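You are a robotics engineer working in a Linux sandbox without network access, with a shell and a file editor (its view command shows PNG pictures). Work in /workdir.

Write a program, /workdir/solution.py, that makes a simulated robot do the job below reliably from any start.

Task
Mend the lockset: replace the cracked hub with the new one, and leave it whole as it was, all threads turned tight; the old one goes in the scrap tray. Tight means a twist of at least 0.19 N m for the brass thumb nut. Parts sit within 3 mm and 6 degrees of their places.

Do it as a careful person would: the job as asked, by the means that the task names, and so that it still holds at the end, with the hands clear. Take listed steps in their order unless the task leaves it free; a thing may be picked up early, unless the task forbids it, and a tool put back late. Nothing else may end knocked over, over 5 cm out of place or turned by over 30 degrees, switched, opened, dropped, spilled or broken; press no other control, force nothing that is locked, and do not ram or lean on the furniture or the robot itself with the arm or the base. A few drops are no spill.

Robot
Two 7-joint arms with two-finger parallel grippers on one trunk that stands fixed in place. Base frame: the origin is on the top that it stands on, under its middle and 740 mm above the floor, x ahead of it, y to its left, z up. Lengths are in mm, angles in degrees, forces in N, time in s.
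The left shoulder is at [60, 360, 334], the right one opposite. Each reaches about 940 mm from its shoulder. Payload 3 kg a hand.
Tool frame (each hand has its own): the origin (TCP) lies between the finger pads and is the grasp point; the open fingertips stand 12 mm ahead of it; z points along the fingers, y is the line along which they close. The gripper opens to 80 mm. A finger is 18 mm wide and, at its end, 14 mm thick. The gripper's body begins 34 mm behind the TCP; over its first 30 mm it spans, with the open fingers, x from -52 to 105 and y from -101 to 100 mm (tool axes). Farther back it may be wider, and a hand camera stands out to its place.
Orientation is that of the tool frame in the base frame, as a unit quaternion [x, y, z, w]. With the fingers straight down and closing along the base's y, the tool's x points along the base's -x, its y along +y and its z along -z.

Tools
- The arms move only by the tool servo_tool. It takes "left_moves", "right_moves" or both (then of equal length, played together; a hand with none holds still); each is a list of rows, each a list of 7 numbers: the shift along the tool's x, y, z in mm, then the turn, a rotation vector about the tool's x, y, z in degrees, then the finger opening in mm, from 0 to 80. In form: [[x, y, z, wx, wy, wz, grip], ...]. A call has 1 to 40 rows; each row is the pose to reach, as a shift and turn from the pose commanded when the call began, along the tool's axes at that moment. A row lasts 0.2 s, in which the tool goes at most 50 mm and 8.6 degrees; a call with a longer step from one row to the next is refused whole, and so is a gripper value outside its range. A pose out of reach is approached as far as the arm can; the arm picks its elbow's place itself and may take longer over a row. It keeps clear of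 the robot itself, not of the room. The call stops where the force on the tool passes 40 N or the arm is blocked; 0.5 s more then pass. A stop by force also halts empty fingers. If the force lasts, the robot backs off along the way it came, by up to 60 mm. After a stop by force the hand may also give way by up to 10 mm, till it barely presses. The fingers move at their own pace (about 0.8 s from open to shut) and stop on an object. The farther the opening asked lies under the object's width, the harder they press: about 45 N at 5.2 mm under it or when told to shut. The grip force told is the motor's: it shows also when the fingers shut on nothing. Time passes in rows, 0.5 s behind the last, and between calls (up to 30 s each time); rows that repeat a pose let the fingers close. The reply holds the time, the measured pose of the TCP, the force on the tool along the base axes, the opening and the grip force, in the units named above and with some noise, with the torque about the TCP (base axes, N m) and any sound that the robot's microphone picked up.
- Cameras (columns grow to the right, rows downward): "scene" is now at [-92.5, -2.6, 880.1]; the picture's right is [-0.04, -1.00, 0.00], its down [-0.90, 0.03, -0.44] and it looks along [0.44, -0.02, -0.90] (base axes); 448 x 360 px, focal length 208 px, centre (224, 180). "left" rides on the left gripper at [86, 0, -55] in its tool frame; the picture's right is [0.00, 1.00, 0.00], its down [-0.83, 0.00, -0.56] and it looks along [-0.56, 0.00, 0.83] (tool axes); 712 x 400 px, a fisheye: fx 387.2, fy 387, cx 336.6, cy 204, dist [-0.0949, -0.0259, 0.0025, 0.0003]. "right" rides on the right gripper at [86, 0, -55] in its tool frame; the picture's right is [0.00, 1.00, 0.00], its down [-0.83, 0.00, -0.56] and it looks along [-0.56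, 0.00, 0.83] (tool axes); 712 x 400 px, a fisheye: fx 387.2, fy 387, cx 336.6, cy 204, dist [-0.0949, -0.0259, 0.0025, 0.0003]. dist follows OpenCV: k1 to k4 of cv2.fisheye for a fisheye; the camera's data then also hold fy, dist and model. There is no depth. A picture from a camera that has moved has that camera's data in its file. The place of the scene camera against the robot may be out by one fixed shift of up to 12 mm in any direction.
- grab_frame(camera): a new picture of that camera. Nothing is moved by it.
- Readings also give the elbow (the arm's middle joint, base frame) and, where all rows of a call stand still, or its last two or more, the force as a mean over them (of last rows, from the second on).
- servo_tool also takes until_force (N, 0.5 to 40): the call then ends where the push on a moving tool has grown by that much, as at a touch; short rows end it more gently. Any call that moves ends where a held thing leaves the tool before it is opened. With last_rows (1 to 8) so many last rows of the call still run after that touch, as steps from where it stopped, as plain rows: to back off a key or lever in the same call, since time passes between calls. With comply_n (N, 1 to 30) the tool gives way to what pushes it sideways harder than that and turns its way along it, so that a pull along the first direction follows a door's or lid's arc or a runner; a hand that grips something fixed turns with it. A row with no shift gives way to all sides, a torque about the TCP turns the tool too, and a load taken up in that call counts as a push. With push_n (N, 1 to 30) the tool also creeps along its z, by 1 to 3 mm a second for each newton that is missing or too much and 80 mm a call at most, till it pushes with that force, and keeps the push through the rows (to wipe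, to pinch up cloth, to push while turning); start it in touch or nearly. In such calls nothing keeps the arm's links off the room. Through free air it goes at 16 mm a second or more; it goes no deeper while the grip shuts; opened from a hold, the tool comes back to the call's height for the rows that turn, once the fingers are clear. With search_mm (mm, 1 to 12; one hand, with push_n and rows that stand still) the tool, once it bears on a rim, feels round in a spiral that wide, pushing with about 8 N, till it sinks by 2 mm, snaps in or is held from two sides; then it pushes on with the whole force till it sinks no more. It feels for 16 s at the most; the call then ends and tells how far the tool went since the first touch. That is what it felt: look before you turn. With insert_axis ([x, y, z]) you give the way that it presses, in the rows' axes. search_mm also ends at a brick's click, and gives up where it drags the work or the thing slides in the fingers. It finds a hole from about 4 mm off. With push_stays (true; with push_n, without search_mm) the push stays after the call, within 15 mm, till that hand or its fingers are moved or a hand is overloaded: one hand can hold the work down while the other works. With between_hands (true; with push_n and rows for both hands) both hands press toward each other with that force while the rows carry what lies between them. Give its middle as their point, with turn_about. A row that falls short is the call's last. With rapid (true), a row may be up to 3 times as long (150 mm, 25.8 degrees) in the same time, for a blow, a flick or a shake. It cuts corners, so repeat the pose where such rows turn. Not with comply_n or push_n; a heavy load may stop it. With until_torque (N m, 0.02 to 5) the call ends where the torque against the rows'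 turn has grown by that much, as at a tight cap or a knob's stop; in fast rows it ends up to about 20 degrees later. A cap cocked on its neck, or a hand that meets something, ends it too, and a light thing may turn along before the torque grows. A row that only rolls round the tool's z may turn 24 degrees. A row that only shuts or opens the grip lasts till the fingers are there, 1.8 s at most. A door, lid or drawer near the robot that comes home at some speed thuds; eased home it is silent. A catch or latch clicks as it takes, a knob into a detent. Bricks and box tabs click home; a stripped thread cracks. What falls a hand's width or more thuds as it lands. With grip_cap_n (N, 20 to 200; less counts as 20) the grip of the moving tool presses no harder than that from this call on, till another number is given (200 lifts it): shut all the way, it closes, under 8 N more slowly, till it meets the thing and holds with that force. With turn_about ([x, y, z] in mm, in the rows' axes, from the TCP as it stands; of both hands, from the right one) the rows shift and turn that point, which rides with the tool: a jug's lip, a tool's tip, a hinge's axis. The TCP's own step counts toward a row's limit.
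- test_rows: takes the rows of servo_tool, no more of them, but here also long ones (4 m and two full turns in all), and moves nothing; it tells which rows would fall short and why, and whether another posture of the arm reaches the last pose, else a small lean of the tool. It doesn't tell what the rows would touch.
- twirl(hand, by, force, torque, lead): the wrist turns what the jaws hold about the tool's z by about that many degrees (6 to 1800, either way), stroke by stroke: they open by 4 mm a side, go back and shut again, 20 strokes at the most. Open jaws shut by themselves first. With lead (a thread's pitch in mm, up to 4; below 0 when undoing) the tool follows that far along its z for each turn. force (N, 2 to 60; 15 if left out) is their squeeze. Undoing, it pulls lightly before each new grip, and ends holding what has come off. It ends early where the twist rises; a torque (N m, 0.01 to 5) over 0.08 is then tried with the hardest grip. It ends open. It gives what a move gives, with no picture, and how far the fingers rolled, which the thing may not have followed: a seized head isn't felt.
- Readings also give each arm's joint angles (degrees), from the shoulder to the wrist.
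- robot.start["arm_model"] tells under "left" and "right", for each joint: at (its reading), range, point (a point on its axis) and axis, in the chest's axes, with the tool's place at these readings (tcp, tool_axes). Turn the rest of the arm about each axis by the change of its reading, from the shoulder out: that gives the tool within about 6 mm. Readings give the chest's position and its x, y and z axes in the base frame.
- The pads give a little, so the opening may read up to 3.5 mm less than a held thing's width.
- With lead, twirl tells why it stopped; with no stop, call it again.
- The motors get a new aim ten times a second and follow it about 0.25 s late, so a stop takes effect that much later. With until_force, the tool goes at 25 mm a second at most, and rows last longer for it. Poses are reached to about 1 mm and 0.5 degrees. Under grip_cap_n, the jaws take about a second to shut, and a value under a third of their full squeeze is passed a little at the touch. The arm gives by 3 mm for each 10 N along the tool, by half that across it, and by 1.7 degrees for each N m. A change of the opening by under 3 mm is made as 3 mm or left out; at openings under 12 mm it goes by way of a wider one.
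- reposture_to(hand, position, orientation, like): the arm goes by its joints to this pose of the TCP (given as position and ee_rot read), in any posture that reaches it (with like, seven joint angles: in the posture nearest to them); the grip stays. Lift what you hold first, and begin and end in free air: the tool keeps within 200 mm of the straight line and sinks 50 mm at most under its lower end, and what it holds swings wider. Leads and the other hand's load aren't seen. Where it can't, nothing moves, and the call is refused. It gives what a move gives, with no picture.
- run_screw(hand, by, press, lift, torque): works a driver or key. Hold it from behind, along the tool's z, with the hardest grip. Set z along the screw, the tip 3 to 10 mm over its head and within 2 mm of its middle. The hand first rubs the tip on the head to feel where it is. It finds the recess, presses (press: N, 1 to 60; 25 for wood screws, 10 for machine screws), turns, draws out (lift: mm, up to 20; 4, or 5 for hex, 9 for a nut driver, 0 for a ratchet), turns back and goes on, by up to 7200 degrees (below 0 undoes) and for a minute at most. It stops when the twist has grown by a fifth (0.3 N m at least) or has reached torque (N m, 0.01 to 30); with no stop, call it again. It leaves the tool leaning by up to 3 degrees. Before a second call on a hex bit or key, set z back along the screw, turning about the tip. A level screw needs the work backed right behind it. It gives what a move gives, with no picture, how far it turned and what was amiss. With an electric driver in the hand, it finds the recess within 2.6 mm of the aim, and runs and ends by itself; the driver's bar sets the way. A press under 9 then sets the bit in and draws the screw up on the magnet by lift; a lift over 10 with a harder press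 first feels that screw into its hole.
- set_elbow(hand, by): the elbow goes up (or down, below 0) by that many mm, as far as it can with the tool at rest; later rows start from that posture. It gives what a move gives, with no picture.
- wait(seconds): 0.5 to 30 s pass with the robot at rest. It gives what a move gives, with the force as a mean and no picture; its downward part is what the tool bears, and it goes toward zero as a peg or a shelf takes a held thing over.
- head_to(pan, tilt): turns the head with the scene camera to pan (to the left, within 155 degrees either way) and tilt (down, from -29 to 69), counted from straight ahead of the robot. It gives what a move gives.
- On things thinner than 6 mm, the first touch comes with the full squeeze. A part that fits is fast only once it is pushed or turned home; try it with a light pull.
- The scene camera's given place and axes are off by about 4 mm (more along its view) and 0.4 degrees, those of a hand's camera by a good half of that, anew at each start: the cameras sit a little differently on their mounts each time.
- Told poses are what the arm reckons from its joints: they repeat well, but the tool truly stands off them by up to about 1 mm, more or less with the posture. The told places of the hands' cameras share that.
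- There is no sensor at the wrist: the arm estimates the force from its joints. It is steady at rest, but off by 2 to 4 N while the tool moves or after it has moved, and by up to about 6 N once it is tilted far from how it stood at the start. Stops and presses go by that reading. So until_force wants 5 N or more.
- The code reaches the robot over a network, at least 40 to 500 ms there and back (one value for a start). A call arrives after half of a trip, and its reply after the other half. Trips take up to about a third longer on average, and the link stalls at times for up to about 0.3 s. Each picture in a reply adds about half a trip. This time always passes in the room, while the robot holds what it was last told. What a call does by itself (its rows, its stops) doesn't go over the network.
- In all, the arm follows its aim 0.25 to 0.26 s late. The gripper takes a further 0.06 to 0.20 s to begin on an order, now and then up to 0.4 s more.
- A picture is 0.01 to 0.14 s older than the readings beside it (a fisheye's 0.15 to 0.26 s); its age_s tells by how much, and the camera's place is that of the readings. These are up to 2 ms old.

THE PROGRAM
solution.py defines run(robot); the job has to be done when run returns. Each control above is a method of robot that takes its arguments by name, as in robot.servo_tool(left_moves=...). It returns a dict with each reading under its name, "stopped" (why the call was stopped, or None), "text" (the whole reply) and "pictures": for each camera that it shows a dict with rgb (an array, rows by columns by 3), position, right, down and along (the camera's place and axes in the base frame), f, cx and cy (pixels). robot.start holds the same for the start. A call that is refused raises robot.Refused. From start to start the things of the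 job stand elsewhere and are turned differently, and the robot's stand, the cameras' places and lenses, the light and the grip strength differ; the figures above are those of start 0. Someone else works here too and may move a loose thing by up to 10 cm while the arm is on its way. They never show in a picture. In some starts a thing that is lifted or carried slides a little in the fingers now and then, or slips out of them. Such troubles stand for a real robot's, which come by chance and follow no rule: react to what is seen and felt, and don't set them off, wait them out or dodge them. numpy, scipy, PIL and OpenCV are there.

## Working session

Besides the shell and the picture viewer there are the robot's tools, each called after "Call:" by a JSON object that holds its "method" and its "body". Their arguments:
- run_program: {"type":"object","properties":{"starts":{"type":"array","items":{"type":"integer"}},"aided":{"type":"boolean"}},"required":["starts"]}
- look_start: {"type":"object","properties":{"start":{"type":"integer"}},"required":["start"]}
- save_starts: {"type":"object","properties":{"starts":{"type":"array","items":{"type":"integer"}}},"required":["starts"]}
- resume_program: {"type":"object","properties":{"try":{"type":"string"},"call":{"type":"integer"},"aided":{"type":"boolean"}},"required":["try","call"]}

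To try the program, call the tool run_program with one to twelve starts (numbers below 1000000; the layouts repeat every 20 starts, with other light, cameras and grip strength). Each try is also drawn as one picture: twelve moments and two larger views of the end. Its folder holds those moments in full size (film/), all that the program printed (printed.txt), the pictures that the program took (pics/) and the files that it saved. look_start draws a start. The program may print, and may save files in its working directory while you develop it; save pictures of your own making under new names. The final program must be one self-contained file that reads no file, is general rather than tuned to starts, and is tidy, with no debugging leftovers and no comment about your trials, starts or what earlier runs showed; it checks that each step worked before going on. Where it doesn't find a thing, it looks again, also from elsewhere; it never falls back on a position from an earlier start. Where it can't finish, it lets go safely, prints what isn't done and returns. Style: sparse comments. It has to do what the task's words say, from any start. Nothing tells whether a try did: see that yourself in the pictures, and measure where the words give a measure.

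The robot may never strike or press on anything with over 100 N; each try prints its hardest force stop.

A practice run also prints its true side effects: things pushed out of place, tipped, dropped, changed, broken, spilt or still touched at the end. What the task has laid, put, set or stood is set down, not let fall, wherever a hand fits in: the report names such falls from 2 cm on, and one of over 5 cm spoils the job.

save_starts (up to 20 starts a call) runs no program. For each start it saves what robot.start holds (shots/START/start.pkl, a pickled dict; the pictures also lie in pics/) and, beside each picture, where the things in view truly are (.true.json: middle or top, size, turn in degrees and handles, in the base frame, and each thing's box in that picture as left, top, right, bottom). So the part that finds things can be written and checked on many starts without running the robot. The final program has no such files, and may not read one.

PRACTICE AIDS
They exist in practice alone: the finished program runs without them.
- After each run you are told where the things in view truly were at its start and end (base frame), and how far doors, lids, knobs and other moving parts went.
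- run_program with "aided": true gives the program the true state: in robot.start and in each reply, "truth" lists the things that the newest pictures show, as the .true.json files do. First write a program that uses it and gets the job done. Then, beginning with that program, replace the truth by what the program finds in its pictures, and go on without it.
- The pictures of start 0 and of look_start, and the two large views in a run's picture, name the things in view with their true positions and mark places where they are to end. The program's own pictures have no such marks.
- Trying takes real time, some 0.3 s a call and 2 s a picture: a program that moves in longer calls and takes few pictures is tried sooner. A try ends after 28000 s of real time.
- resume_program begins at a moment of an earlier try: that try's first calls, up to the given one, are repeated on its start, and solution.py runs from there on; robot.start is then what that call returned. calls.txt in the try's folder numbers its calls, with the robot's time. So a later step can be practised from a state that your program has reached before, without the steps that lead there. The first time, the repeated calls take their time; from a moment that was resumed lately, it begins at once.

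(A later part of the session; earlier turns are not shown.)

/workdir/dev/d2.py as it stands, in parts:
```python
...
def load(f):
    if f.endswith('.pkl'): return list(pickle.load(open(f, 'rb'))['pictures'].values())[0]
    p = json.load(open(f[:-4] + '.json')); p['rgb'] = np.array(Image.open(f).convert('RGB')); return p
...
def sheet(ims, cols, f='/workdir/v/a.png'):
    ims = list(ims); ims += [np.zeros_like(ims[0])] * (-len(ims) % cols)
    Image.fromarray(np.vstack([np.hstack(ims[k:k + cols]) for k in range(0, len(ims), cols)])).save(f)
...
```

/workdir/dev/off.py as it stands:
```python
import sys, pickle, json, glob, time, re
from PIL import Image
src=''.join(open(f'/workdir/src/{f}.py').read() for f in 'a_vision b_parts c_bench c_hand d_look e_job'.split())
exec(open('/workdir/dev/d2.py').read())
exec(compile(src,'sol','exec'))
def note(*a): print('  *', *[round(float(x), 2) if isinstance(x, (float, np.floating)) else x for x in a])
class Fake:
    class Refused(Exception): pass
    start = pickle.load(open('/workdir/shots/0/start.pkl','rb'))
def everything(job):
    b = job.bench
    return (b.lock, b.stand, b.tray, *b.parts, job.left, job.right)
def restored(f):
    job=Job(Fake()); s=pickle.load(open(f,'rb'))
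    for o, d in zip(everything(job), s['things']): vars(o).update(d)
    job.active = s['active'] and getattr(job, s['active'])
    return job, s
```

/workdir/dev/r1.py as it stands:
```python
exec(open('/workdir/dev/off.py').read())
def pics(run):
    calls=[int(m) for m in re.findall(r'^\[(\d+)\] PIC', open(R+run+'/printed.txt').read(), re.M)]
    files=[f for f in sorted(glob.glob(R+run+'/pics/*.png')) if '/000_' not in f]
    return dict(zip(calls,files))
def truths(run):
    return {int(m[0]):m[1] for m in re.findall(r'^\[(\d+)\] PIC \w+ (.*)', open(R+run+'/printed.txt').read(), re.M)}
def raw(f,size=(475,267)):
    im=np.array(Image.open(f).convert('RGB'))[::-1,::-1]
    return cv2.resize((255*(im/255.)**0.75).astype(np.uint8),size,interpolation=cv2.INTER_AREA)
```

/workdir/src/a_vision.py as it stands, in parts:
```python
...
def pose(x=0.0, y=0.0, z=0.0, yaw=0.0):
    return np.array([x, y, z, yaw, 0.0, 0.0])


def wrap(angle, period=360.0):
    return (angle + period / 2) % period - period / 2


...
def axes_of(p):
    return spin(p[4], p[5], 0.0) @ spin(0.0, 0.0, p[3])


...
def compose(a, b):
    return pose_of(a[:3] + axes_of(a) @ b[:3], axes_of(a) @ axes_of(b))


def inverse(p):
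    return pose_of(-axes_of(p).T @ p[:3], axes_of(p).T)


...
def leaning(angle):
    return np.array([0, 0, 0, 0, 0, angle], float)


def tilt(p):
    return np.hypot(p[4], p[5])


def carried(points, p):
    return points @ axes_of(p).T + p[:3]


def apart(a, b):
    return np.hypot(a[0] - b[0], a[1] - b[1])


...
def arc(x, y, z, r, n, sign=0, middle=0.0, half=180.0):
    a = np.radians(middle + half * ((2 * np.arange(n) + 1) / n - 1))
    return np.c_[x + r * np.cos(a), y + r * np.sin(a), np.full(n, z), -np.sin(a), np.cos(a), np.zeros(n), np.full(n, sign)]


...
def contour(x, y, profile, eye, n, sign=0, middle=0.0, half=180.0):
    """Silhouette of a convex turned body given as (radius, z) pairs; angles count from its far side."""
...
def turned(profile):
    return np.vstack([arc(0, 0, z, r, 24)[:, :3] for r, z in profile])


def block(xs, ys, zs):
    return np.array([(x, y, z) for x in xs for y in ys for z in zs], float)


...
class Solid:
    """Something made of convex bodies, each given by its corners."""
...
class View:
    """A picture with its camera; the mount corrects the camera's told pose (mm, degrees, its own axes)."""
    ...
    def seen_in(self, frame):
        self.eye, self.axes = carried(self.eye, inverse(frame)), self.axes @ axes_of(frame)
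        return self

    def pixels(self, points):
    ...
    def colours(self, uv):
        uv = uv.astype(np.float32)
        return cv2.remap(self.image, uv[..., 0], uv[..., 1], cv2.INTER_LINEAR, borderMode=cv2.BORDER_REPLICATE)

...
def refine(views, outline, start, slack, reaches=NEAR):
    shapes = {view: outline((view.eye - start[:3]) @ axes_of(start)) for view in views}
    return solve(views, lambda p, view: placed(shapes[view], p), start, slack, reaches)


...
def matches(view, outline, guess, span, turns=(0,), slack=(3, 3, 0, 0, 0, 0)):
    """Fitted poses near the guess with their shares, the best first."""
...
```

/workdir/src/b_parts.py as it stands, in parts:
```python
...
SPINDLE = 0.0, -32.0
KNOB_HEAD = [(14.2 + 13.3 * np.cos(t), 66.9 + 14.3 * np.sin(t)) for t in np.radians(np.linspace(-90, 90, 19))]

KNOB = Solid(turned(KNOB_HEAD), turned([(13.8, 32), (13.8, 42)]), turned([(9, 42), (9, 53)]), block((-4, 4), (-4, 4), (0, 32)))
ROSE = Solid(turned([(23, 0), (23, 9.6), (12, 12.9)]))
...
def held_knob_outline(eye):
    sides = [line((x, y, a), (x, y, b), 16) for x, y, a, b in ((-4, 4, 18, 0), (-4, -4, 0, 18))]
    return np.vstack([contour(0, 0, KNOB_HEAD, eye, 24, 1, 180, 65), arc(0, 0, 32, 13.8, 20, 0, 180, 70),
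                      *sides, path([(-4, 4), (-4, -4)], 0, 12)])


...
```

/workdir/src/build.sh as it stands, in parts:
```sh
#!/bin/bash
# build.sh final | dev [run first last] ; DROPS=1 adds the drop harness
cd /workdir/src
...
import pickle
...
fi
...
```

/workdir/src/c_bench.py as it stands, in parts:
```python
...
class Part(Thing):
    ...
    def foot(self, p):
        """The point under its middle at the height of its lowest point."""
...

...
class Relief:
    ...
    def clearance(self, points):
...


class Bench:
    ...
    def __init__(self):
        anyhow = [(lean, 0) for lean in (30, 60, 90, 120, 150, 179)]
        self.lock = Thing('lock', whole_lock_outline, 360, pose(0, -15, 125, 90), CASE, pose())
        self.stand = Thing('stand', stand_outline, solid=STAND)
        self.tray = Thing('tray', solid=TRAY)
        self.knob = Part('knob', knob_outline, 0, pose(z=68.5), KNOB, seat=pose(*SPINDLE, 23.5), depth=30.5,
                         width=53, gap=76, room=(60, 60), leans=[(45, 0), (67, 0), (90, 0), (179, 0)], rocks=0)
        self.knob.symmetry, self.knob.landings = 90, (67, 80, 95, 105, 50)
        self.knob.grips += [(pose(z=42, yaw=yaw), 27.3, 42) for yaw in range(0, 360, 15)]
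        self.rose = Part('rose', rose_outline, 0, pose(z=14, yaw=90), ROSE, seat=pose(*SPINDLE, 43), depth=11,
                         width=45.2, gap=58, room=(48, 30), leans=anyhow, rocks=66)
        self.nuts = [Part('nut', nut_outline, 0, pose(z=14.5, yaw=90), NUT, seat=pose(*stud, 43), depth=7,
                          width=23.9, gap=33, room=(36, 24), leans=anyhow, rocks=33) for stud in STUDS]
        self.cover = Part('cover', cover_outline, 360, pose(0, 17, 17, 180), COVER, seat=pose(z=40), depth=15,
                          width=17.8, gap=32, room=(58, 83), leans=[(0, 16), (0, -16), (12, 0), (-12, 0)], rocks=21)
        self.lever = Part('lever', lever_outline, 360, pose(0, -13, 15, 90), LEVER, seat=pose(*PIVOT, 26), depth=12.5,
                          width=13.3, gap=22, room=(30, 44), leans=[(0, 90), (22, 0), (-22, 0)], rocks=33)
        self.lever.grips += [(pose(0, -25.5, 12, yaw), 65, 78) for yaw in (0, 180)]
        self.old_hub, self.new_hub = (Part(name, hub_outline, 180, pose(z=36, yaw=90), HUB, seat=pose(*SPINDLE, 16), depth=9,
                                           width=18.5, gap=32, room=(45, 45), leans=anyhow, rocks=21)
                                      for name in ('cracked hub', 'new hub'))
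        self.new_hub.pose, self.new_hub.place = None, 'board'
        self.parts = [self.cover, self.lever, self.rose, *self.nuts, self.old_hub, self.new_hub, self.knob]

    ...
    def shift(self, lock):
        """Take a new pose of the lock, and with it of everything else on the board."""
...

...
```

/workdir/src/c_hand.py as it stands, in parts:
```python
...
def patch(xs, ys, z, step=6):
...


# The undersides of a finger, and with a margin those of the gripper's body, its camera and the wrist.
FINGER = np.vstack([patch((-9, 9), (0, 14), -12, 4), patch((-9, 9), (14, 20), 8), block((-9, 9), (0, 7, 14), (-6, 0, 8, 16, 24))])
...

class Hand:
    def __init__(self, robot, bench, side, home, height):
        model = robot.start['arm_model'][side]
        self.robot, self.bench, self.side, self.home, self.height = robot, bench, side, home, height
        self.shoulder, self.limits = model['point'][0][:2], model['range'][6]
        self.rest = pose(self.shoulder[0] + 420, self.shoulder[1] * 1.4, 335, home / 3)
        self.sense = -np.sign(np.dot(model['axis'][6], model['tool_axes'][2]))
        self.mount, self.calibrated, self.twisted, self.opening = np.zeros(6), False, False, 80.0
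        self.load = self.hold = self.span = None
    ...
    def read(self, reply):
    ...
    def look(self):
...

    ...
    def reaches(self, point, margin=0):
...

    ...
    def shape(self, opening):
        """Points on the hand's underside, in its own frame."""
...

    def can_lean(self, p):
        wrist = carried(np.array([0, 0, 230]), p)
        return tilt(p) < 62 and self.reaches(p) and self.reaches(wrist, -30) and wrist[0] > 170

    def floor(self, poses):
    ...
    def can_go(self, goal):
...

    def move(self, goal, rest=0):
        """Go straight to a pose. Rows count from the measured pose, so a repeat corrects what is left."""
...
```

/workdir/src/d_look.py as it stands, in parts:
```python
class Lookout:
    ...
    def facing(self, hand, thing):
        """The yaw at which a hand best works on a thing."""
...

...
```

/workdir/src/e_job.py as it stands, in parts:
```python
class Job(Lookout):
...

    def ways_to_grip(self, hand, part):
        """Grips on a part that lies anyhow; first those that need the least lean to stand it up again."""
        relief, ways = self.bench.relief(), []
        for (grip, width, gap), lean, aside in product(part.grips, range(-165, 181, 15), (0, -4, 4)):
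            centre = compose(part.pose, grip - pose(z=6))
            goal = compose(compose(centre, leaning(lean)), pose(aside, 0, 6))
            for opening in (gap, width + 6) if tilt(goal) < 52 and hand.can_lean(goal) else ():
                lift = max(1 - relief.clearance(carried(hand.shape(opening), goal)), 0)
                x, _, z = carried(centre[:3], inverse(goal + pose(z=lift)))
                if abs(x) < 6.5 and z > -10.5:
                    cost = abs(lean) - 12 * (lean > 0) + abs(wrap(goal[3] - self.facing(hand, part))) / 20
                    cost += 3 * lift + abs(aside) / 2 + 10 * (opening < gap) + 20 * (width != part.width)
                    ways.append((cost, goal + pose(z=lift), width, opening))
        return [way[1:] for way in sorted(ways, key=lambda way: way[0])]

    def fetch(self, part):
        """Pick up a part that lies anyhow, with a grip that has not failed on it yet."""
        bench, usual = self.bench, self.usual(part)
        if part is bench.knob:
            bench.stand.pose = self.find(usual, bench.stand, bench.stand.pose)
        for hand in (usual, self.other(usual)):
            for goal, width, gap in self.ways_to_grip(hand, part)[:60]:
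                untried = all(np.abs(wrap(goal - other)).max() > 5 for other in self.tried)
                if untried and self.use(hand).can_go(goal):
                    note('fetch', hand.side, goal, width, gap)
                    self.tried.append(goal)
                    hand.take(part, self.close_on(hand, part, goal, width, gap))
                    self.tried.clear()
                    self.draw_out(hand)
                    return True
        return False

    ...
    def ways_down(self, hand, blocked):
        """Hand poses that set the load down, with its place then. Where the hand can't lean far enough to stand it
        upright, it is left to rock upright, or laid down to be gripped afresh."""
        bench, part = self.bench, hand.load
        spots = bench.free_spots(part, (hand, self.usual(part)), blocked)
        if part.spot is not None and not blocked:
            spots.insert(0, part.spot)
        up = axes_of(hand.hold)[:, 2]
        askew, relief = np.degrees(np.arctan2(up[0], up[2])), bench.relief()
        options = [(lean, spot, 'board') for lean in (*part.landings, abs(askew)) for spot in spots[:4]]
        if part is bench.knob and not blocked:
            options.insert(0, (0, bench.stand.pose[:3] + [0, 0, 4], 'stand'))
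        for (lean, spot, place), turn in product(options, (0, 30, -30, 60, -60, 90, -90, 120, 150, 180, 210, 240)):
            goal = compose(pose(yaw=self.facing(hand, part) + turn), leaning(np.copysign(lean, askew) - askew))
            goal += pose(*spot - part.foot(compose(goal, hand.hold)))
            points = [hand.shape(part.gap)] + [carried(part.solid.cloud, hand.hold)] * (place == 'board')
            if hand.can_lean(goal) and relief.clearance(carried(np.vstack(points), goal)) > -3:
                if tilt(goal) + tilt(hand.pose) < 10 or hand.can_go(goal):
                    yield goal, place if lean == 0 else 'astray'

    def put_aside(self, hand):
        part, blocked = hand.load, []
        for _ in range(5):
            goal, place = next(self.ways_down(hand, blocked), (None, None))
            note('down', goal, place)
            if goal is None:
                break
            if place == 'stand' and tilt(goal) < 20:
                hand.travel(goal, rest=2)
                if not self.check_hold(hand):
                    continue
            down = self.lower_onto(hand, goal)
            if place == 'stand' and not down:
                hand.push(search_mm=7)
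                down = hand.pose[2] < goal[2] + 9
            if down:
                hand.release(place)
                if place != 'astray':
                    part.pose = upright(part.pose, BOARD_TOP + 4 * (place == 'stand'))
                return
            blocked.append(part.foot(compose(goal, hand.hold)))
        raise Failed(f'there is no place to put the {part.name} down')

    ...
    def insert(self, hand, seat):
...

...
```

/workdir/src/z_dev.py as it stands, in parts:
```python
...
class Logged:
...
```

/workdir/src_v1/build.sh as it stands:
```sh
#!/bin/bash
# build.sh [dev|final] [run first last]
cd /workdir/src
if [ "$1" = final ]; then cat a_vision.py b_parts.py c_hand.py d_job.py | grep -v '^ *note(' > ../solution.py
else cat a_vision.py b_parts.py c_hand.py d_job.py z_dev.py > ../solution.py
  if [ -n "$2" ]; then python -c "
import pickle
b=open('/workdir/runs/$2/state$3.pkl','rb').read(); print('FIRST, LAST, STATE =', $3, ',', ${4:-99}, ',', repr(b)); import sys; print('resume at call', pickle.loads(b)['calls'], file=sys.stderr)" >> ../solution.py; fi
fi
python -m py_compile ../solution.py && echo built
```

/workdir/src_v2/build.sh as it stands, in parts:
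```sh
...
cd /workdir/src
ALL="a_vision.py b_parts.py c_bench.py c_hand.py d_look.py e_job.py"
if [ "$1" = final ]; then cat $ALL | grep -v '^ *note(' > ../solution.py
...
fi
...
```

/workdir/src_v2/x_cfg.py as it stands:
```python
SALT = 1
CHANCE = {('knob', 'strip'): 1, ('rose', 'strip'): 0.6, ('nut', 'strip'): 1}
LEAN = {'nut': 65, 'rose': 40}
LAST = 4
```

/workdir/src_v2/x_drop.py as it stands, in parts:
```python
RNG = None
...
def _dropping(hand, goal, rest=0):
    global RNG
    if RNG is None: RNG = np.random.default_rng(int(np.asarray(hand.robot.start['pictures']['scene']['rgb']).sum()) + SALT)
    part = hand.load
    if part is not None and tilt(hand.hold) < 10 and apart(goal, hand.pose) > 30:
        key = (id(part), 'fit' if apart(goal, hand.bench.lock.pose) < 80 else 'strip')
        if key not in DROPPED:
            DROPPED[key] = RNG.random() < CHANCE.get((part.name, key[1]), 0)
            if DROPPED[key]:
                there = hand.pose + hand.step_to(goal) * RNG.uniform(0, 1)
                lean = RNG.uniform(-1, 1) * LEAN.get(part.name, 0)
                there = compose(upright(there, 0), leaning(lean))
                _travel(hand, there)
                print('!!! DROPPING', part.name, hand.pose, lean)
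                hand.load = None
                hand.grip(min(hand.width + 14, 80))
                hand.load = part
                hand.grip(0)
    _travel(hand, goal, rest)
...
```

View /workdir/v/a.png

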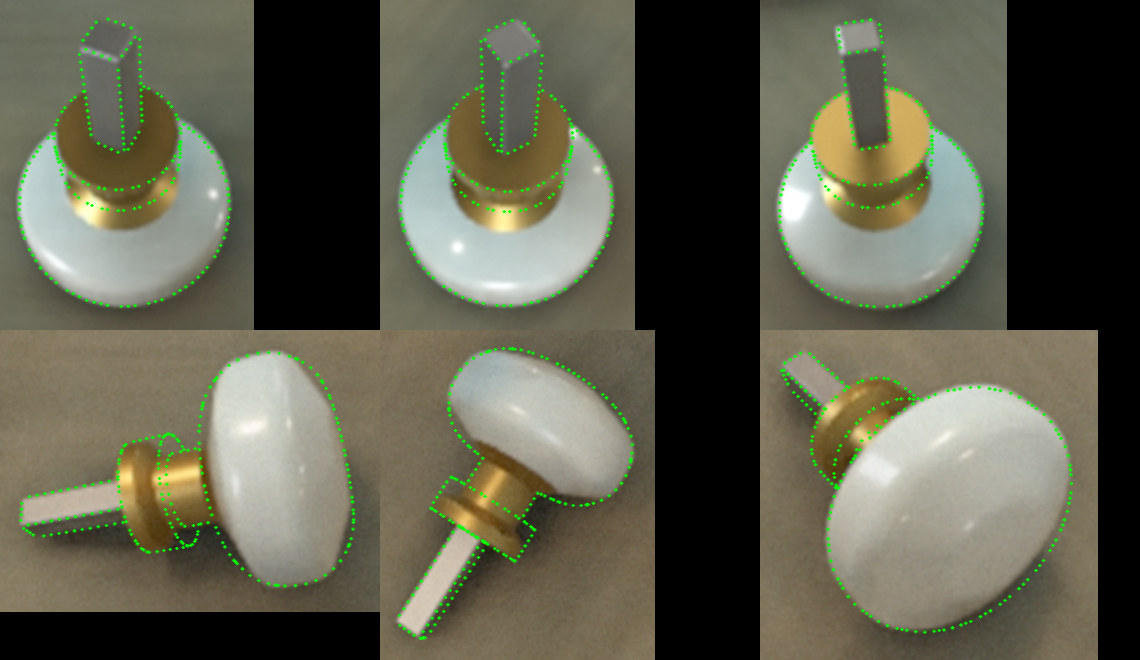

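```bash
cd /workdir; cat > dev/r4.py <<'E'
exec(open('/workdir/dev/r1.py').read())
ims=[]
for run,call,p,ks in (('015_start11',32,np.array([451.79,403.01,13.33,2.2,68.98,0.35]),(0,1)),('015_start12',33,np.array([436.21,284.8,14.96,-179.57,-69.12,0.11]),(0,2))):
    job,s=restored(f'{R}{run}/inspect{call}.pkl'); P=pics(run); calls=[c for c in P if c>call][:3]
    for k in ks:
        v=View(load(P[calls[k]]),job.left.mount).seen_in(p)
        e=v.eye; side=np.array([-e[1],e[0],0])/np.hypot(e[0],e[1]); print(e)
        r,z=np.meshgrid(np.arange(-32,32,1/6),np.arange(86,-4,-1/6))
        im=v.colours(v.pixels(r[...,None]*side+z[...,None]*np.array([0,0,1.]))).clip(0,255)
        im=(255*(im/255)**0.7).astype(np.uint8)
        for zz in range(0,86,10): im[int((86-zz)*6),::6]=(0,255,0)
        for rr in range(-30,31,10): im[::6,int((rr+32)*6)]=(0,255,0)
        ims.append(im)
sheet(ims,4)
E
python dev/r4.py
```

```text
[-81.02 154.76  98.7 ]
[-44.54 178.6   33.85]
[ 87.33 150.81  97.07]
[ 52.25 175.19  31.19]
```

View /workdir/v/a.png

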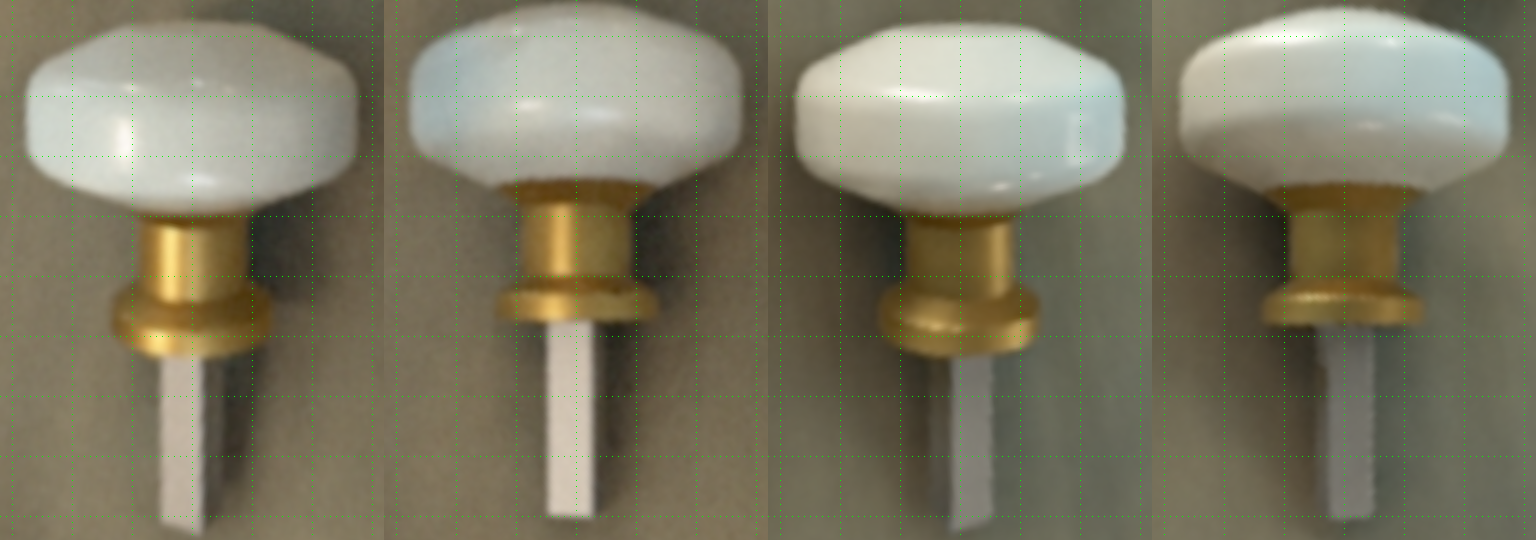

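```bash
cd /workdir; cat > dev/r5.py <<'E'
exec(open('/workdir/dev/r1.py').read())
sets=[]
for run,call,p in (('015_start11',32,[451.79,403.01,13.33,2.2,68.98,0.35]),('015_start12',33,[436.21,284.8,14.96,-179.57,-69.12,0.11]),('015_start10',34,[389.39,245.24,93.66,38.84,-178.82,-19.7]),('015_start13',32,[368.9,290.45,12.03,0.28,0.18,1.28])):
    job,s=restored(f'{R}{run}/inspect{call}.pkl'); P=pics(run); calls=[c for c in P if c>call][:3]
    sets.append(([View(load(P[c]),job.left.mount) for c in calls],np.array(p)))
def solid(h): return Solid(turned(h), turned([(13.3,32),(13.3,35.5),(9.2,39)]), turned([(9.2,39),(9.2,53.5)]), block((-4,4),(-4,4),(0,32)))
def score(h,show=False):
    S=solid(h); out=[]
    for views,p in sets:
        q,sh=refine(views,S.outline,p,(3,3,3,4,3,3),(4,3,2,2)); out.append(sh)
        if show: print(q,round(sh,2))
    return np.mean(out)
h=np.array([(12,53.5),(25,58.5),(27.4,62),(27.4,72),(25,75.3),(12.5,81.7)]); best=score(h,True)
for it in range(2):
  for k in range(h.size):
    for d in (0.6,-0.6):
        g=h.copy(); g.flat[k]+=d; s=score(g)
        if s>best+0.004: h,best=g,s; break
print(h.round(1).tolist(),best); score(h,True)
for r in (10,11,12,13):
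    run=f'015_start{r}'; job,s=restored(f'{R}{run}/state1.pkl'); P=pics(run)
    c=[c for c in P if c>s['calls']][1]; v=View(load(P[c]),job.left.mount); k=job.bench.knob
    print([ (lambda f:((f[0]-k.pose)[:2],round(f[1],2)))(matches(v,lambda e:contour(0,0,H,e,70,1),k.pose,12)[0]) for H in (KNOB_HEAD,h)])
E
python dev/r5.py
```

```text
[451.11 403.39  15.26   4.24  69.96   0.92] 0.8
[ 435.91  284.5    15.25 -178.43  -69.59    0.48] 0.78
[ 389.56  245.21   93.72   38.42 -178.79  -19.82] 0.67
[369.83 290.09  11.97  -0.07  -0.11   0.85] 0.7
[[12.0, 53.5], [25.0, 59.1], [26.8, 61.4], [26.8, 72.0], [25.0, 75.3], [11.9, 81.1]] 0.8225789371266539
[451.21 403.    15.07   3.13  69.08   0.41] 0.86
[ 436.13  284.73   15.21 -179.79  -68.94   -0.03] 0.85
[ 389.35  245.35   93.92   38.34 -178.9   -19.89] 0.71
[370.03 290.06  12.22  -0.08  -0.19   0.36] 0.87
[(array([-0.01,  0.08]), np.float64(0.76)), (array([0.05, 0.08]), np.float64(0.9))]
[(array([0.23, 0.09]), np.float64(0.69)), (array([0.23, 0.07]), np.float64(0.81))]
[(array([ 0.44, -0.36]), np.float64(0.73)), (array([ 0.44, -0.35]), np.float64(0.9))]
[(array([0.14, 0.08]), np.float64(0.7)), (array([0.18, 0.12]), np.float64(0.83))]
```

```bash
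cd /workdir/src; python - <<'E'
def sub(f, a, b, n=1):
    s=open(f).read(); assert s.count(a)>=1, (f,a); open(f,'w').write(s.replace(a,b) if n==0 else s.replace(a,b,n))
sub('b_parts.py','KNOB_HEAD = [(14.2 + 13.3 * np.cos(t), 66.9 + 14.3 * np.sin(t)) for t in np.radians(np.linspace(-90, 90, 19))]','KNOB_HEAD = (12, 53.5), (25, 59.1), (26.8, 61.4), (26.8, 72), (25, 75.3), (11.9, 81.1)')
sub('b_parts.py','KNOB = Solid(turned(KNOB_HEAD), turned([(13.8, 32), (13.8, 42)]), turned([(9, 42), (9, 53)]), block((-4, 4), (-4, 4), (0, 32)))',
'''KNOB = Solid(turned(KNOB_HEAD), turned([(9.2, 39), (9.2, 53.5)]), turned([(13.3, 32), (13.3, 35.5), (9.2, 39)]),
             block((-4, 4), (-4, 4), (0, 32)))''')
sub('b_parts.py','arc(0, 0, 32, 13.8, 20','arc(0, 0, 32, 13.4, 20')
sub('c_bench.py','(pose(z=42, yaw=yaw), 27.3, 42)','(pose(z=40, yaw=yaw), 26.3, 42)')
sub('x_drop.py','RNG.uniform(0, 1)\n','np.clip(RNG.uniform(-0.15, 1.15), 0, 1)\n')
sub('x_drop.py',"if part is not None and tilt(hand.hold) < 10 and apart(goal, hand.pose) > 30:","if part is not None and tilt(hand.hold) < 10 and tilt(hand.pose) < 10 and apart(goal, hand.pose) > 30:")
open('x_cfg.py','w').write('''SALT = 2
CHANCE = {(n, p): 0.3 for n in ('knob', 'rose', 'nut', 'cover', 'lever', 'cracked hub', 'new hub') for p in ('strip', 'fit')}
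LEAN = {'nut': 40, 'rose': 20, 'lever': 20, 'cracked hub': 15, 'new hub': 15, 'cover': 8, 'knob': 8}
''')
E
cd ..; python dev/o1.py 2>&1 | cut -c1-190
```

```text
cover [201. 170.  12.] 0.09
lever [421. 170.  12.] 0.21
rose [325.  42.  12.] 0.19
nut [325. 290.  12.] 0.21
nut [429.  98.  12.] 0.18
cover [0. 0. 0.] 52 [ 289.07   -6.98   29.   -140.      0.      0.  ] 0.2 -> [201. 153.  29.  -0.   0.   0.] board 0 0.1
cover [ 0.  0. 16.] 50 [ 290.81   -5.52   42.12 -140.    -10.28   12.26] 0.1 -> [201. 153.  29.  -0.   0.   0.] board 0 0.1
cover [  0.   0. -16.] 52 [ 287.33   -8.44   42.12 -140.     10.28  -12.26] 0.1 -> [201. 153.  29.  -0.  -0.  -0.] board 0 0.1
cover [ 0. 12.  0.] 32 [ 290.41   -8.58   47.76 -140.      9.19    7.71] 0.1 -> [201. 153.  29.  -0.   0.   0.] board 0 0.2
cover [  0. -12.   0.] 18 [ 288.21   -5.95   40.69 -140.     -9.19   -7.71] 0.1 -> [201. 153.  29.  -0.   0.   0.] board 0 0.2
lever [0. 0. 0.] 100 [291.95 -10.4   27.   130.     0.     0.  ] 0.2 -> [427.26 180.85  27.    60.     0.     0.  ] board 0 0.2
lever [ 0.  0. 90.] 36 [ 298.02  -21.62   26.92 -140.     -9.64   11.49] 0.2 -> [418.44 170.03  26.92 180.     0.    15.  ] astray 90 0.5
lever [ 0. 22.  0.] 60 [294.64 -13.61  42.3  130.    16.85  14.14] 0.3 -> [427.26 180.85  27.    60.    -0.     0.  ] board 0 0.3
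lever [  0. -22.   0.] 40 [291.4   -9.75  33.77 -50.    -5.36  -4.5 ] 0.3 -> [421.   231.02  26.8   90.   -15.     0.  ] board 0 0.3
rose [0. 0. 0.] 646 [300. -20.  26.  85.   0.   0.] 1.3 -> [325.  42.  26.  90.   0.   0.] board 0 0.4
rose [ 0. 30.  0.] 212 [301.83 -21.56  36.1  116.01   9.35  12.92] 1.1 -> [440.22 251.34  25.8  120.   -12.99  -7.5 ] board 0 0.3
rose [ 0. 60.  0.] 115 [303.59 -24.28  39.99 -50.    34.47  28.93] 0.8 -> [325.    40.45  25.8   90.    15.    -0.  ] board 0 0.3
rose [ 0. 90.  0.] 103 [303.72 -24.44  39.05 -50.    34.47  28.93] 0.8 -> [325.    40.24  33.48  90.    23.    -0.  ] astray 22 0.3
rose [  0. 120.   0.] 96 [303.59 -24.28  36.79 -50.    34.47  28.93] 0.8 -> [325.    39.99  38.74  90.    31.    -0.  ] astray 44 0.3
rose [  0. 150.   0.] 87 [303.23 -23.84  29.03 -50.    34.47  28.93] 1.0 -> [325.    39.64  40.75  90.    39.    -0.  ] astray 66 0.3
rose [  0. 179.   0.] 292 [299.86 -19.47  28.24 100.13  28.77   4.61] 0.8 -> [324.97  32.45  35.95 -90.    52.    -0.  ] astray 98 0.4
nut [0. 0. 0.] 656 [300.  -20.   26.5  85.    0.    0. ] 1.1 -> [325.  290.   26.5  90.    0.    0. ] board 0 0.4
nut [ 0. 30.  0.] 146 [301.48 -21.76  28.87 130.    11.49   9.64] 1.2 -> [325.   291.55  26.3   90.   -15.     0.  ] board 0 0.4
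nut [ 0. 60.  0.] 96 [303.56 -24.25  28.88 -50.    34.47  28.93] 0.9 -> [ 325.78  291.34   26.3  -120.    -12.99    7.5 ] board 0 0.4
nut [ 0. 90.  0.] 79 [303.69 -24.4   28.24 -50.    34.47  28.93] 0.9 -> [324.11 291.54  28.19 -60.   -19.92 -11.5 ] astray 22 0.4
nut [  0. 120.   0.] 90 [303.56 -24.25  29.38 -50.    34.47  28.93] 1.0 -> [325.   293.05  29.79  90.   -15.     0.  ] astray 90 0.5
nut [  0. 150.   0.] 118 [301.39 -21.66  29.83 -50.    34.47  28.93] 1.4 -> [ 326.96  293.39   28.76 -120.    -12.99    7.5 ] astray 90 0.5
nut [  0. 179.   0.] 370 [299.86 -19.47  28.13 100.13  28.77   4.61] 0.9 -> [325.03 294.82  31.58  90.     0.     0.  ] astray 150 0.5
nut [0. 0. 0.] 656 [300.  -20.   26.5  85.    0.    0. ] 1.1 -> [429.   98.   26.5 120.    0.    0. ] board 0 0.3
nut [ 0. 30.  0.] 146 [301.48 -21.76  28.87 130.    11.49   9.64] 1.0 -> [430.34  98.78  26.3   30.    -7.5   12.99] board 0 0.3
nut [ 0. 60.  0.] 96 [303.56 -24.25  28.88 -50.    34.47  28.93] 0.7 -> [427.45 242.    26.3    0.     0.   -15.  ] board 0 0.2
nut [ 0. 90.  0.] 79 [303.69 -24.4   28.24 -50.    34.47  28.93] 0.6 -> [251.46 289.11  28.19  30.    11.5  -19.92] astray 22 0.2
nut [  0. 120.   0.] 90 [303.56 -24.25  29.38 -50.    34.47  28.93] 0.7 -> [431.64  99.53  29.79  30.    -7.5   12.99] astray 90 0.4
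nut [  0. 150.   0.] 118 [301.39 -21.66  29.83 -50.    34.47  28.93] 0.7 -> [425.08 242.    28.76   0.     0.   -15.  ] astray 90 0.3
nut [  0. 179.   0.] 370 [299.86 -19.47  28.13 100.13  28.77   4.61] 0.8 -> [426.61 102.19  31.58 120.     0.     0.  ] astray 150 0.4
cracked hub [0. 0. 0.] 898 [300. -20.  48.  85.   0.   0.] 1.1 -> [241. 314.  48.  90.   0.   0.] board 0 0.3
cracked hub [ 0. 30.  0.] 252 [305.46 -26.51  47.84 100.    22.98  19.28] 0.9 -> [241. 314.  48.  90.  -0.   0.] board 0 0.2
cracked hub [ 0. 60.  0.] 116 [308.85 -30.55  39.31 -50.    34.47  28.93] 0.8 -> [241.   312.45  47.8   90.    15.    -0.  ] board 0 0.2
cracked hub [ 0. 90.  0.] 54 [307.98 -29.51  28.39 -50.    34.47  28.93] 0.7 -> [416.23  23.25  45.18  30.    19.   -32.91] astray 7 0.2
cracked hub [  0. 120.   0.] 60 [308.85 -30.55  28.31 -50.    34.47  28.93] 0.8 -> [241.   326.55  27.12  90.   -15.     0.  ] astray 90 0.3
cracked hub [  0. 150.   0.] NO GRIP
cracked hub [  0. 179.   0.] 141 [300.86 -18.89  29.11  54.6  -37.51  25.34] 0.9 -> [421.03  28.22  35.87  90.    37.    -0.  ] astray 98 0.3
new hub [0. 0. 0.] 910 [300. -20.  48.  85.   0.   0.] 1.1 -> [241. 314.  48.  90.   0.   0.] board 0 0.3
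new hub [ 0. 30.  0.] 255 [305.46 -26.51  47.84 100.    22.98  19.28] 1.1 -> [241. 314.  48.  90.  -0.   0.] board 0 0.3
new hub [ 0. 60.  0.] 125 [308.85 -30.55  39.31 -50.    34.47  28.93] 0.9 -> [241.   312.45  47.8   90.    15.    -0.  ] board 0 0.2
new hub [ 0. 90.  0.] 60 [307.98 -29.51  28.39 -50.    34.47  28.93] 0.9 -> [213.    36.49  45.18  90.    38.    -0.  ] astray 7 0.3
new hub [  0. 120.   0.] 62 [308.85 -30.55  28.31 -50.    34.47  28.93] 0.9 -> [241.   326.55  27.12  90.   -15.     0.  ] astray 90 0.3
new hub [  0. 150.   0.] NO GRIP
new hub [  0. 179.   0.] 185 [300.86 -18.89  29.11  54.6  -37.51  25.34] 1.0 -> [213.03  44.22  35.87  90.    37.    -0.  ] astray 98 0.3
knob [0. 0. 0.] NO GRIP
knob [ 0. 45.  0.] NO GRIP
knob [ 0. 67.  0.] NO GRIP
knob [ 0. 90.  0.] NO GRIP
knob [  0. 179.   0.] NO GRIP
```

```bash
cd /workdir; cat > src/x_palm.py <<'E'

def run(robot):
    job = Job(Logged(robot)); l, r = job.left, job.right
    job.bench.shift(pose(350, 100))
    r.move(pose(480, -110, 330, 0))
    l.move(np.array([480, 200, 330, 0, 0, 0.]))
    goal = compose(pose(480, 130, 310, -90), leaning(-50))
    l.move(goal, 2)
    out = []
    for yaw, op in ((0, 33), (90, 33), (180, 33), (90, 80)):
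        r.opening = op
        r.move(pose(480, -110, 330, yaw), 4)
        out.append((r.pose, l.look().picture))
    pickle.dump(out, open('palm.pkl', 'wb'))
E
cd src; EXTRA="x_palm.py" ./build.sh dev
```

```text
built
```

Call:
{"method": "run_program", "body": {"starts": [0], "aided": true}}

```text
start 0: the program ran to its end; ended at 23 s after 12 calls; force stops 0; side effects: none; picture: runs/016_start0/film.png
truly, at the start (base frame, mm): new hub middle [225.0, 23.0, 31.0], turned -175.0 degrees; lock cover middle [325.0, 170.0, 49.0], turned -90.0 degrees; knob rose middle [325.0, 138.0, 49.0], turned -90.0 degrees; porcelain door knob middle [325.0, 138.0, 64.0], turned -90.0 degrees; brass thumb nut middle [289.0, 231.0, 50.0], turned -90.0 degrees; brass thumb nut middle [361.0, 109.0, 50.0], turned -90.0 degrees; scrap tray top [405.0, -145.0, 16.0], turned -90.0 degrees; lock leaflet middle [605.0, 170.0, 133.0], turned -90.0 degrees; wax tin middle [890.0, 410.0, 175.0], turned 90.0 degrees; filler spreader middle [831.0, -357.0, 169.0], turned 95.0 degrees; paint brush middle [952.0, -32.0, 167.0], turned 170.0 degrees; wax pad middle [880.0, 570.0, 175.0]; mud pan middle [1000.0, -350.0, 190.0], turned 90.0 degrees; scrap tray middle [405.0, -145.0, 23.0], turned -90.0 degrees
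truly, at the end (base frame, mm): new hub middle [225.0, 23.0, 31.0], turned -175.0 degrees; lock cover middle [325.0, 170.0, 49.0], turned -90.0 degrees; knob rose middle [325.0, 138.0, 49.0], turned -90.0 degrees; porcelain door knob middle [325.0, 138.0, 64.0], turned -90.0 degrees; brass thumb nut middle [289.0, 231.0, 50.0], turned -90.0 degrees; brass thumb nut middle [361.0, 109.0, 50.0], turned -90.0 degrees; scrap tray top [405.0, -145.0, 16.0], turned -90.0 degrees; lock leaflet middle [605.0, 170.0, 133.0], turned -90.0 degrees; scrap tray middle [405.0, -145.0, 23.0], turned -90.0 degrees; lock case middle [325.0, 178.0, 34.0], turned -90.0 degrees; lock work board middle [325.0, 170.0, 24.0], turned -90.0 degrees; drop cloth middle [428.0, -390.0, 25.0], its own corners [[508.0, -487.0, 7.0], [461.0, -393.0, 1.0], [510.0, -312.0, 40.0], [346.0, -386.0, 3.0]], 16% lying open
[1] 2s r servo 5  [ 479.4 -110.4  329.6   -0.1   -0.    -0.2] j [19, -10, 11, 130, 2, 60, 29] F [0.9, -0.5, 1.5] w 79.9 0.1  
[2] 3s l servo 5  [479.6 199.5 330.3   0.1   0.1  -0.1] j [7, -17, 13, 137, 4, 60, 18] F [1.2, 1.7, 1.2] w 79.9 0.1  
[3] 6s l servo 8  [480.1 165.2 319.6 -45.  -24.8   0.2] j [19, -17, 0, 142, 31, 51, -46] F [0.8, 0.6, 0.8] w 79.9 0.1  
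[4] 8s l servo 10  [479.8 129.6 310.1 -89.8 -50.4  -0.5] j [29, -14, -12, 144, 63, 52, -116] F [-0.7, -0.2, 0.8] w 79.9 0.1  
[5] 10s r servo 5  [ 480.3 -109.6  329.8   -0.1    0.    -0. ] j [19, -10, 11, 130, 2, 60, 29] F [0.7, -0.4, 1.4] w 32.9 0.0  
[6] PIC left hub [225, 23, 31] -175 0; cover [325, 170, 49] -90 0; rose [325, 138, 49] -90 0; knob [325, 138, 64] -90 0; nut [361, 109, 50] -90 0; tray [405, -145, 23] -90 0
[7] 14s r servo 16  [ 480.1 -109.1  330.6   90.2   -0.     0.2] j [26, -10, 5, 130, 1, 60, -60] F [-0.2, 0.3, 1.5] w 32.9 0.0  
[8] PIC left hub [225, 23, 31] -175 0; cover [325, 170, 49] -90 0; rose [325, 138, 49] -90 0; knob [325, 138, 64] -90 0; nut [361, 109, 50] -90 0; tray [405, -145, 23] -90 0
[9] 18s r servo 16  [ 480.3 -110.8  330.3 -180.    -0.1   -0.2] j [32, -10, -1, 130, 0, 60, -149] F [-0.4, 0.6, -0.1] w 32.9 0.2  
[10] PIC left hub [225, 23, 31] -175 0; cover [325, 170, 49] -90 0; rose [325, 138, 49] -90 0; knob [325, 138, 64] -90 0; nut [361, 109, 50] -90 0; tray [405, -145, 23] -90 0
[11] 23s r servo 16  [ 480.1 -110.1  330.    90.     0.2    0.1] j [25, -10, 6, 130, 1, 60, -60] F [-1.4, 0.1, 1.6] w 79.9 0.1  
[12] PIC left hub [225, 23, 31] -175 0; cover [325, 170, 49] -90 0; rose [325, 138, 49] -90 0; knob [325, 138, 64] -90 0; nut [361, 109, 50] -90 0; tray [405, -145, 23] -90 0
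```

```bash
cd /workdir; cat > dev/r6.py <<'E'
exec(open('/workdir/dev/r1.py').read())
out=pickle.load(open(R+'016_start0/palm.pkl','rb')); ims=[]
for k,(p,pic) in enumerate(out):
    v=View(pic).seen_in(p); print(v.eye)
    side=np.array([1,0,0.]) if abs(v.eye[1])>abs(v.eye[0]) else np.array([0,1,0.])
    r,z=np.meshgrid(np.arange(-130,130,1/2.2),np.arange(170,-25,-1/2.2))
    im=v.colours(v.pixels(r[...,None]*side+z[...,None]*np.array([0,0,1.]))).clip(0,255)
    im=(255*(im/255)**0.6).astype(np.uint8)
    for zz in range(0,170,20): im[int((170-zz)*2.2),::4]=(0,255,0)
    for rr in range(-120,121,20): im[::4,int((rr+130)*2.2)]=(0,255,0)
    ims.append(im)
sheet(ims,2)
E
python dev/r6.py
```

```text
[ -2.47 336.6  -50.6 ]
[336.1   0.5 -51.3]
[   2.   -338.    -50.32]
[336.98   1.53 -52.23]
```

View /workdir/v/a.png

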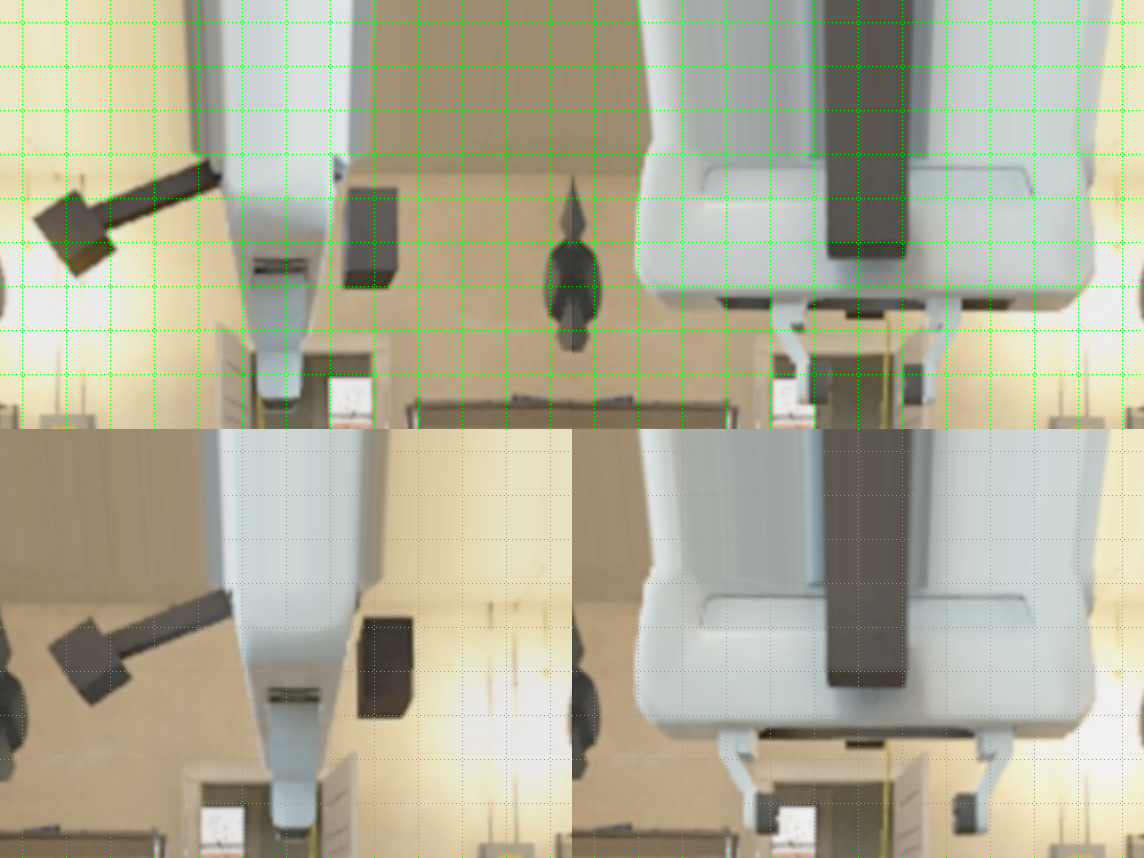

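```bash
cd /workdir; python - <<'E'
import pickle, numpy as np
m=pickle.load(open('shots/0/start.pkl','rb'))['arm_model']['right']
for p,a in zip(m['point'],m['axis']): print(np.round(np.array(p)-m['tcp']),np.round(a,2))
E
cd src; python - <<'E'
def sub(f, a, b, n=1):
    s=open(f).read(); assert s.count(a)>=1, (f,a); open(f,'w').write(s.replace(a,b) if n==0 else s.replace(a,b,n))
s=open('c_hand.py').read()
a=s.index('# The undersides'); b=s.index('class Hand:')
s=s[:a]+'''# What faces the work: of a finger, and of the gripper's body, the two boxes on it, and the wrist.
FINGER = np.vstack([patch((-9, 9), (0, 14), -12, 4), patch((-9, 9), (14, 20), 7), patch((-9, 9), (20, 28), 17),
                    block((-9, 9), (0, 7, 14), (-6, 0, 8, 16, 24))])
PALM = np.vstack([*(patch((-x, x), (-102, 102), z) for x, z in ((19, 33), (32, 60))),
                  patch((26, 54), (-20, 20), 37), patch((-106, -78), (-17, 17), 47), patch((-117, 55), (-18, 18), 65),
                  *(turned([(r, z)]) for r, z in ((50, 95), (65, 120), (90, 150), (120, 170), (145, 205)))])


'''+s[b:]
s=s.replace('''        wrist = carried(np.array([0, 0, 230]), p)
        return tilt(p) < 62 and self.reaches(p) and self.reaches(wrist, -30) and wrist[0] > 170
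''','''        wrist = carried(np.array([0, 0, 220]), p)
        return tilt(p) < 58 and self.reaches(wrist, -0.6 * tilt(p)) and wrist[0] > 170
''')
open('c_hand.py','w').write(s)

s=open('e_job.py').read()
a=s.index('    def ways_to_grip('); b=s.index('    def fetch(')
s=s[:a]+'''    def landings(self, hand, part, hold):
        """How a held part can be set on a level top, the best first: its own lean then, and the hand's."""
        up = axes_of(hold)[:, 2]
        askew = np.degrees(np.arctan2(up[0], up[2]))
        for lean in (*part.landings, abs(askew)):
            attitude = leaning(np.copysign(lean, askew) - askew)
            if tilt(attitude) < 58:
                room = carried(hand.shape(0), attitude)[:, 2].min() - part.foot(compose(attitude, hold))[2]
                if room > -2.5:
                    yield lean, attitude

    def ways_to_grip(self, hand, part):
        """Grips on a part that lies anyhow; first the firm ones that stand it up with little lean."""
        relief, ways = self.bench.relief(), []
        for (grip, width, gap), lean, aside in product(part.grips, np.arange(-180, 180, 7.5), (0, -4, 4)):
            centre = compose(part.pose, grip - pose(z=6))
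            goal = compose(compose(centre, leaning(lean)), pose(aside, 0, 6))
            for opening in (gap, width + 6) if hand.can_lean(goal) else ():
                lift = max(1 - relief.clearance(carried(hand.shape(opening), goal)), 0)
                lifted = goal + pose(z=lift)
                x, _, z = carried(centre[:3], inverse(lifted))
                if abs(x) < 6.5 and z > -10.5:
                    landing, attitude = next(self.landings(hand, part, compose(inverse(lifted), part.pose)), (180, goal))
                    cost = (max(tilt(goal), tilt(attitude)) + abs(lean) / 4 + abs(wrap(goal[3] - self.facing(hand, part))) / 20
                            + 3 * lift + abs(aside) / 2 + 10 * (opening < gap) + 20 * (width != part.width))
                    ways.append((cost + part.drawback(landing), lifted, width, opening))
                    break
        return [way[1:] for way in sorted(ways, key=lambda way: way[0])]

'''+s[b:]
a=s.index('        up = axes_of(hand.hold)'); b=s.index('    def put_aside(')
s=s[:a]+'''        relief, landings = bench.relief(), list(self.landings(hand, part, hand.hold))
        options = [(lean, attitude, spot, 'board') for (lean, attitude), spot in product(landings, spots[:4])]
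        if part is bench.knob and not blocked:
            options.insert(0, (0, hand.attitude(hand.hold, 0), bench.stand.pose[:3] + [0, 0, 4], 'stand'))
        for (lean, attitude, spot, place), turn in product(options, (0, 30, -30, 60, -60, 90, -90, 120, 150, 180, 210, 240)):
            goal = compose(pose(yaw=self.facing(hand, part) + turn), attitude)
            goal += pose(*spot - part.foot(compose(goal, hand.hold)))
            points = [hand.shape(part.gap)] + [carried(part.solid.cloud, hand.hold)] * (place == 'board')
            if hand.can_lean(goal) and relief.clearance(carried(np.vstack(points), goal)) > -3:
                if tilt(goal) + tilt(hand.pose) < 10 or hand.can_go(goal):
                    yield goal, place if lean == 0 else 'astray'

'''+s[b:]
open('e_job.py','w').write(s)
E
```

```text
[-608. -215.  -40.] [0. 0. 1.]
[-608. -215.  -40.] [-0.25  0.97  0.  ]
[-524. -194.  264.] [0.26 0.07 0.96]
[-450. -166.  242.] [-0.34  0.94  0.03]
[-82. -31. 207.] [ 0.89  0.34 -0.3 ]
[-82. -31. 207.] [-0.35  0.94 -0.  ]
[  0.   0. 100.] [ 0. -0. -1.]
```

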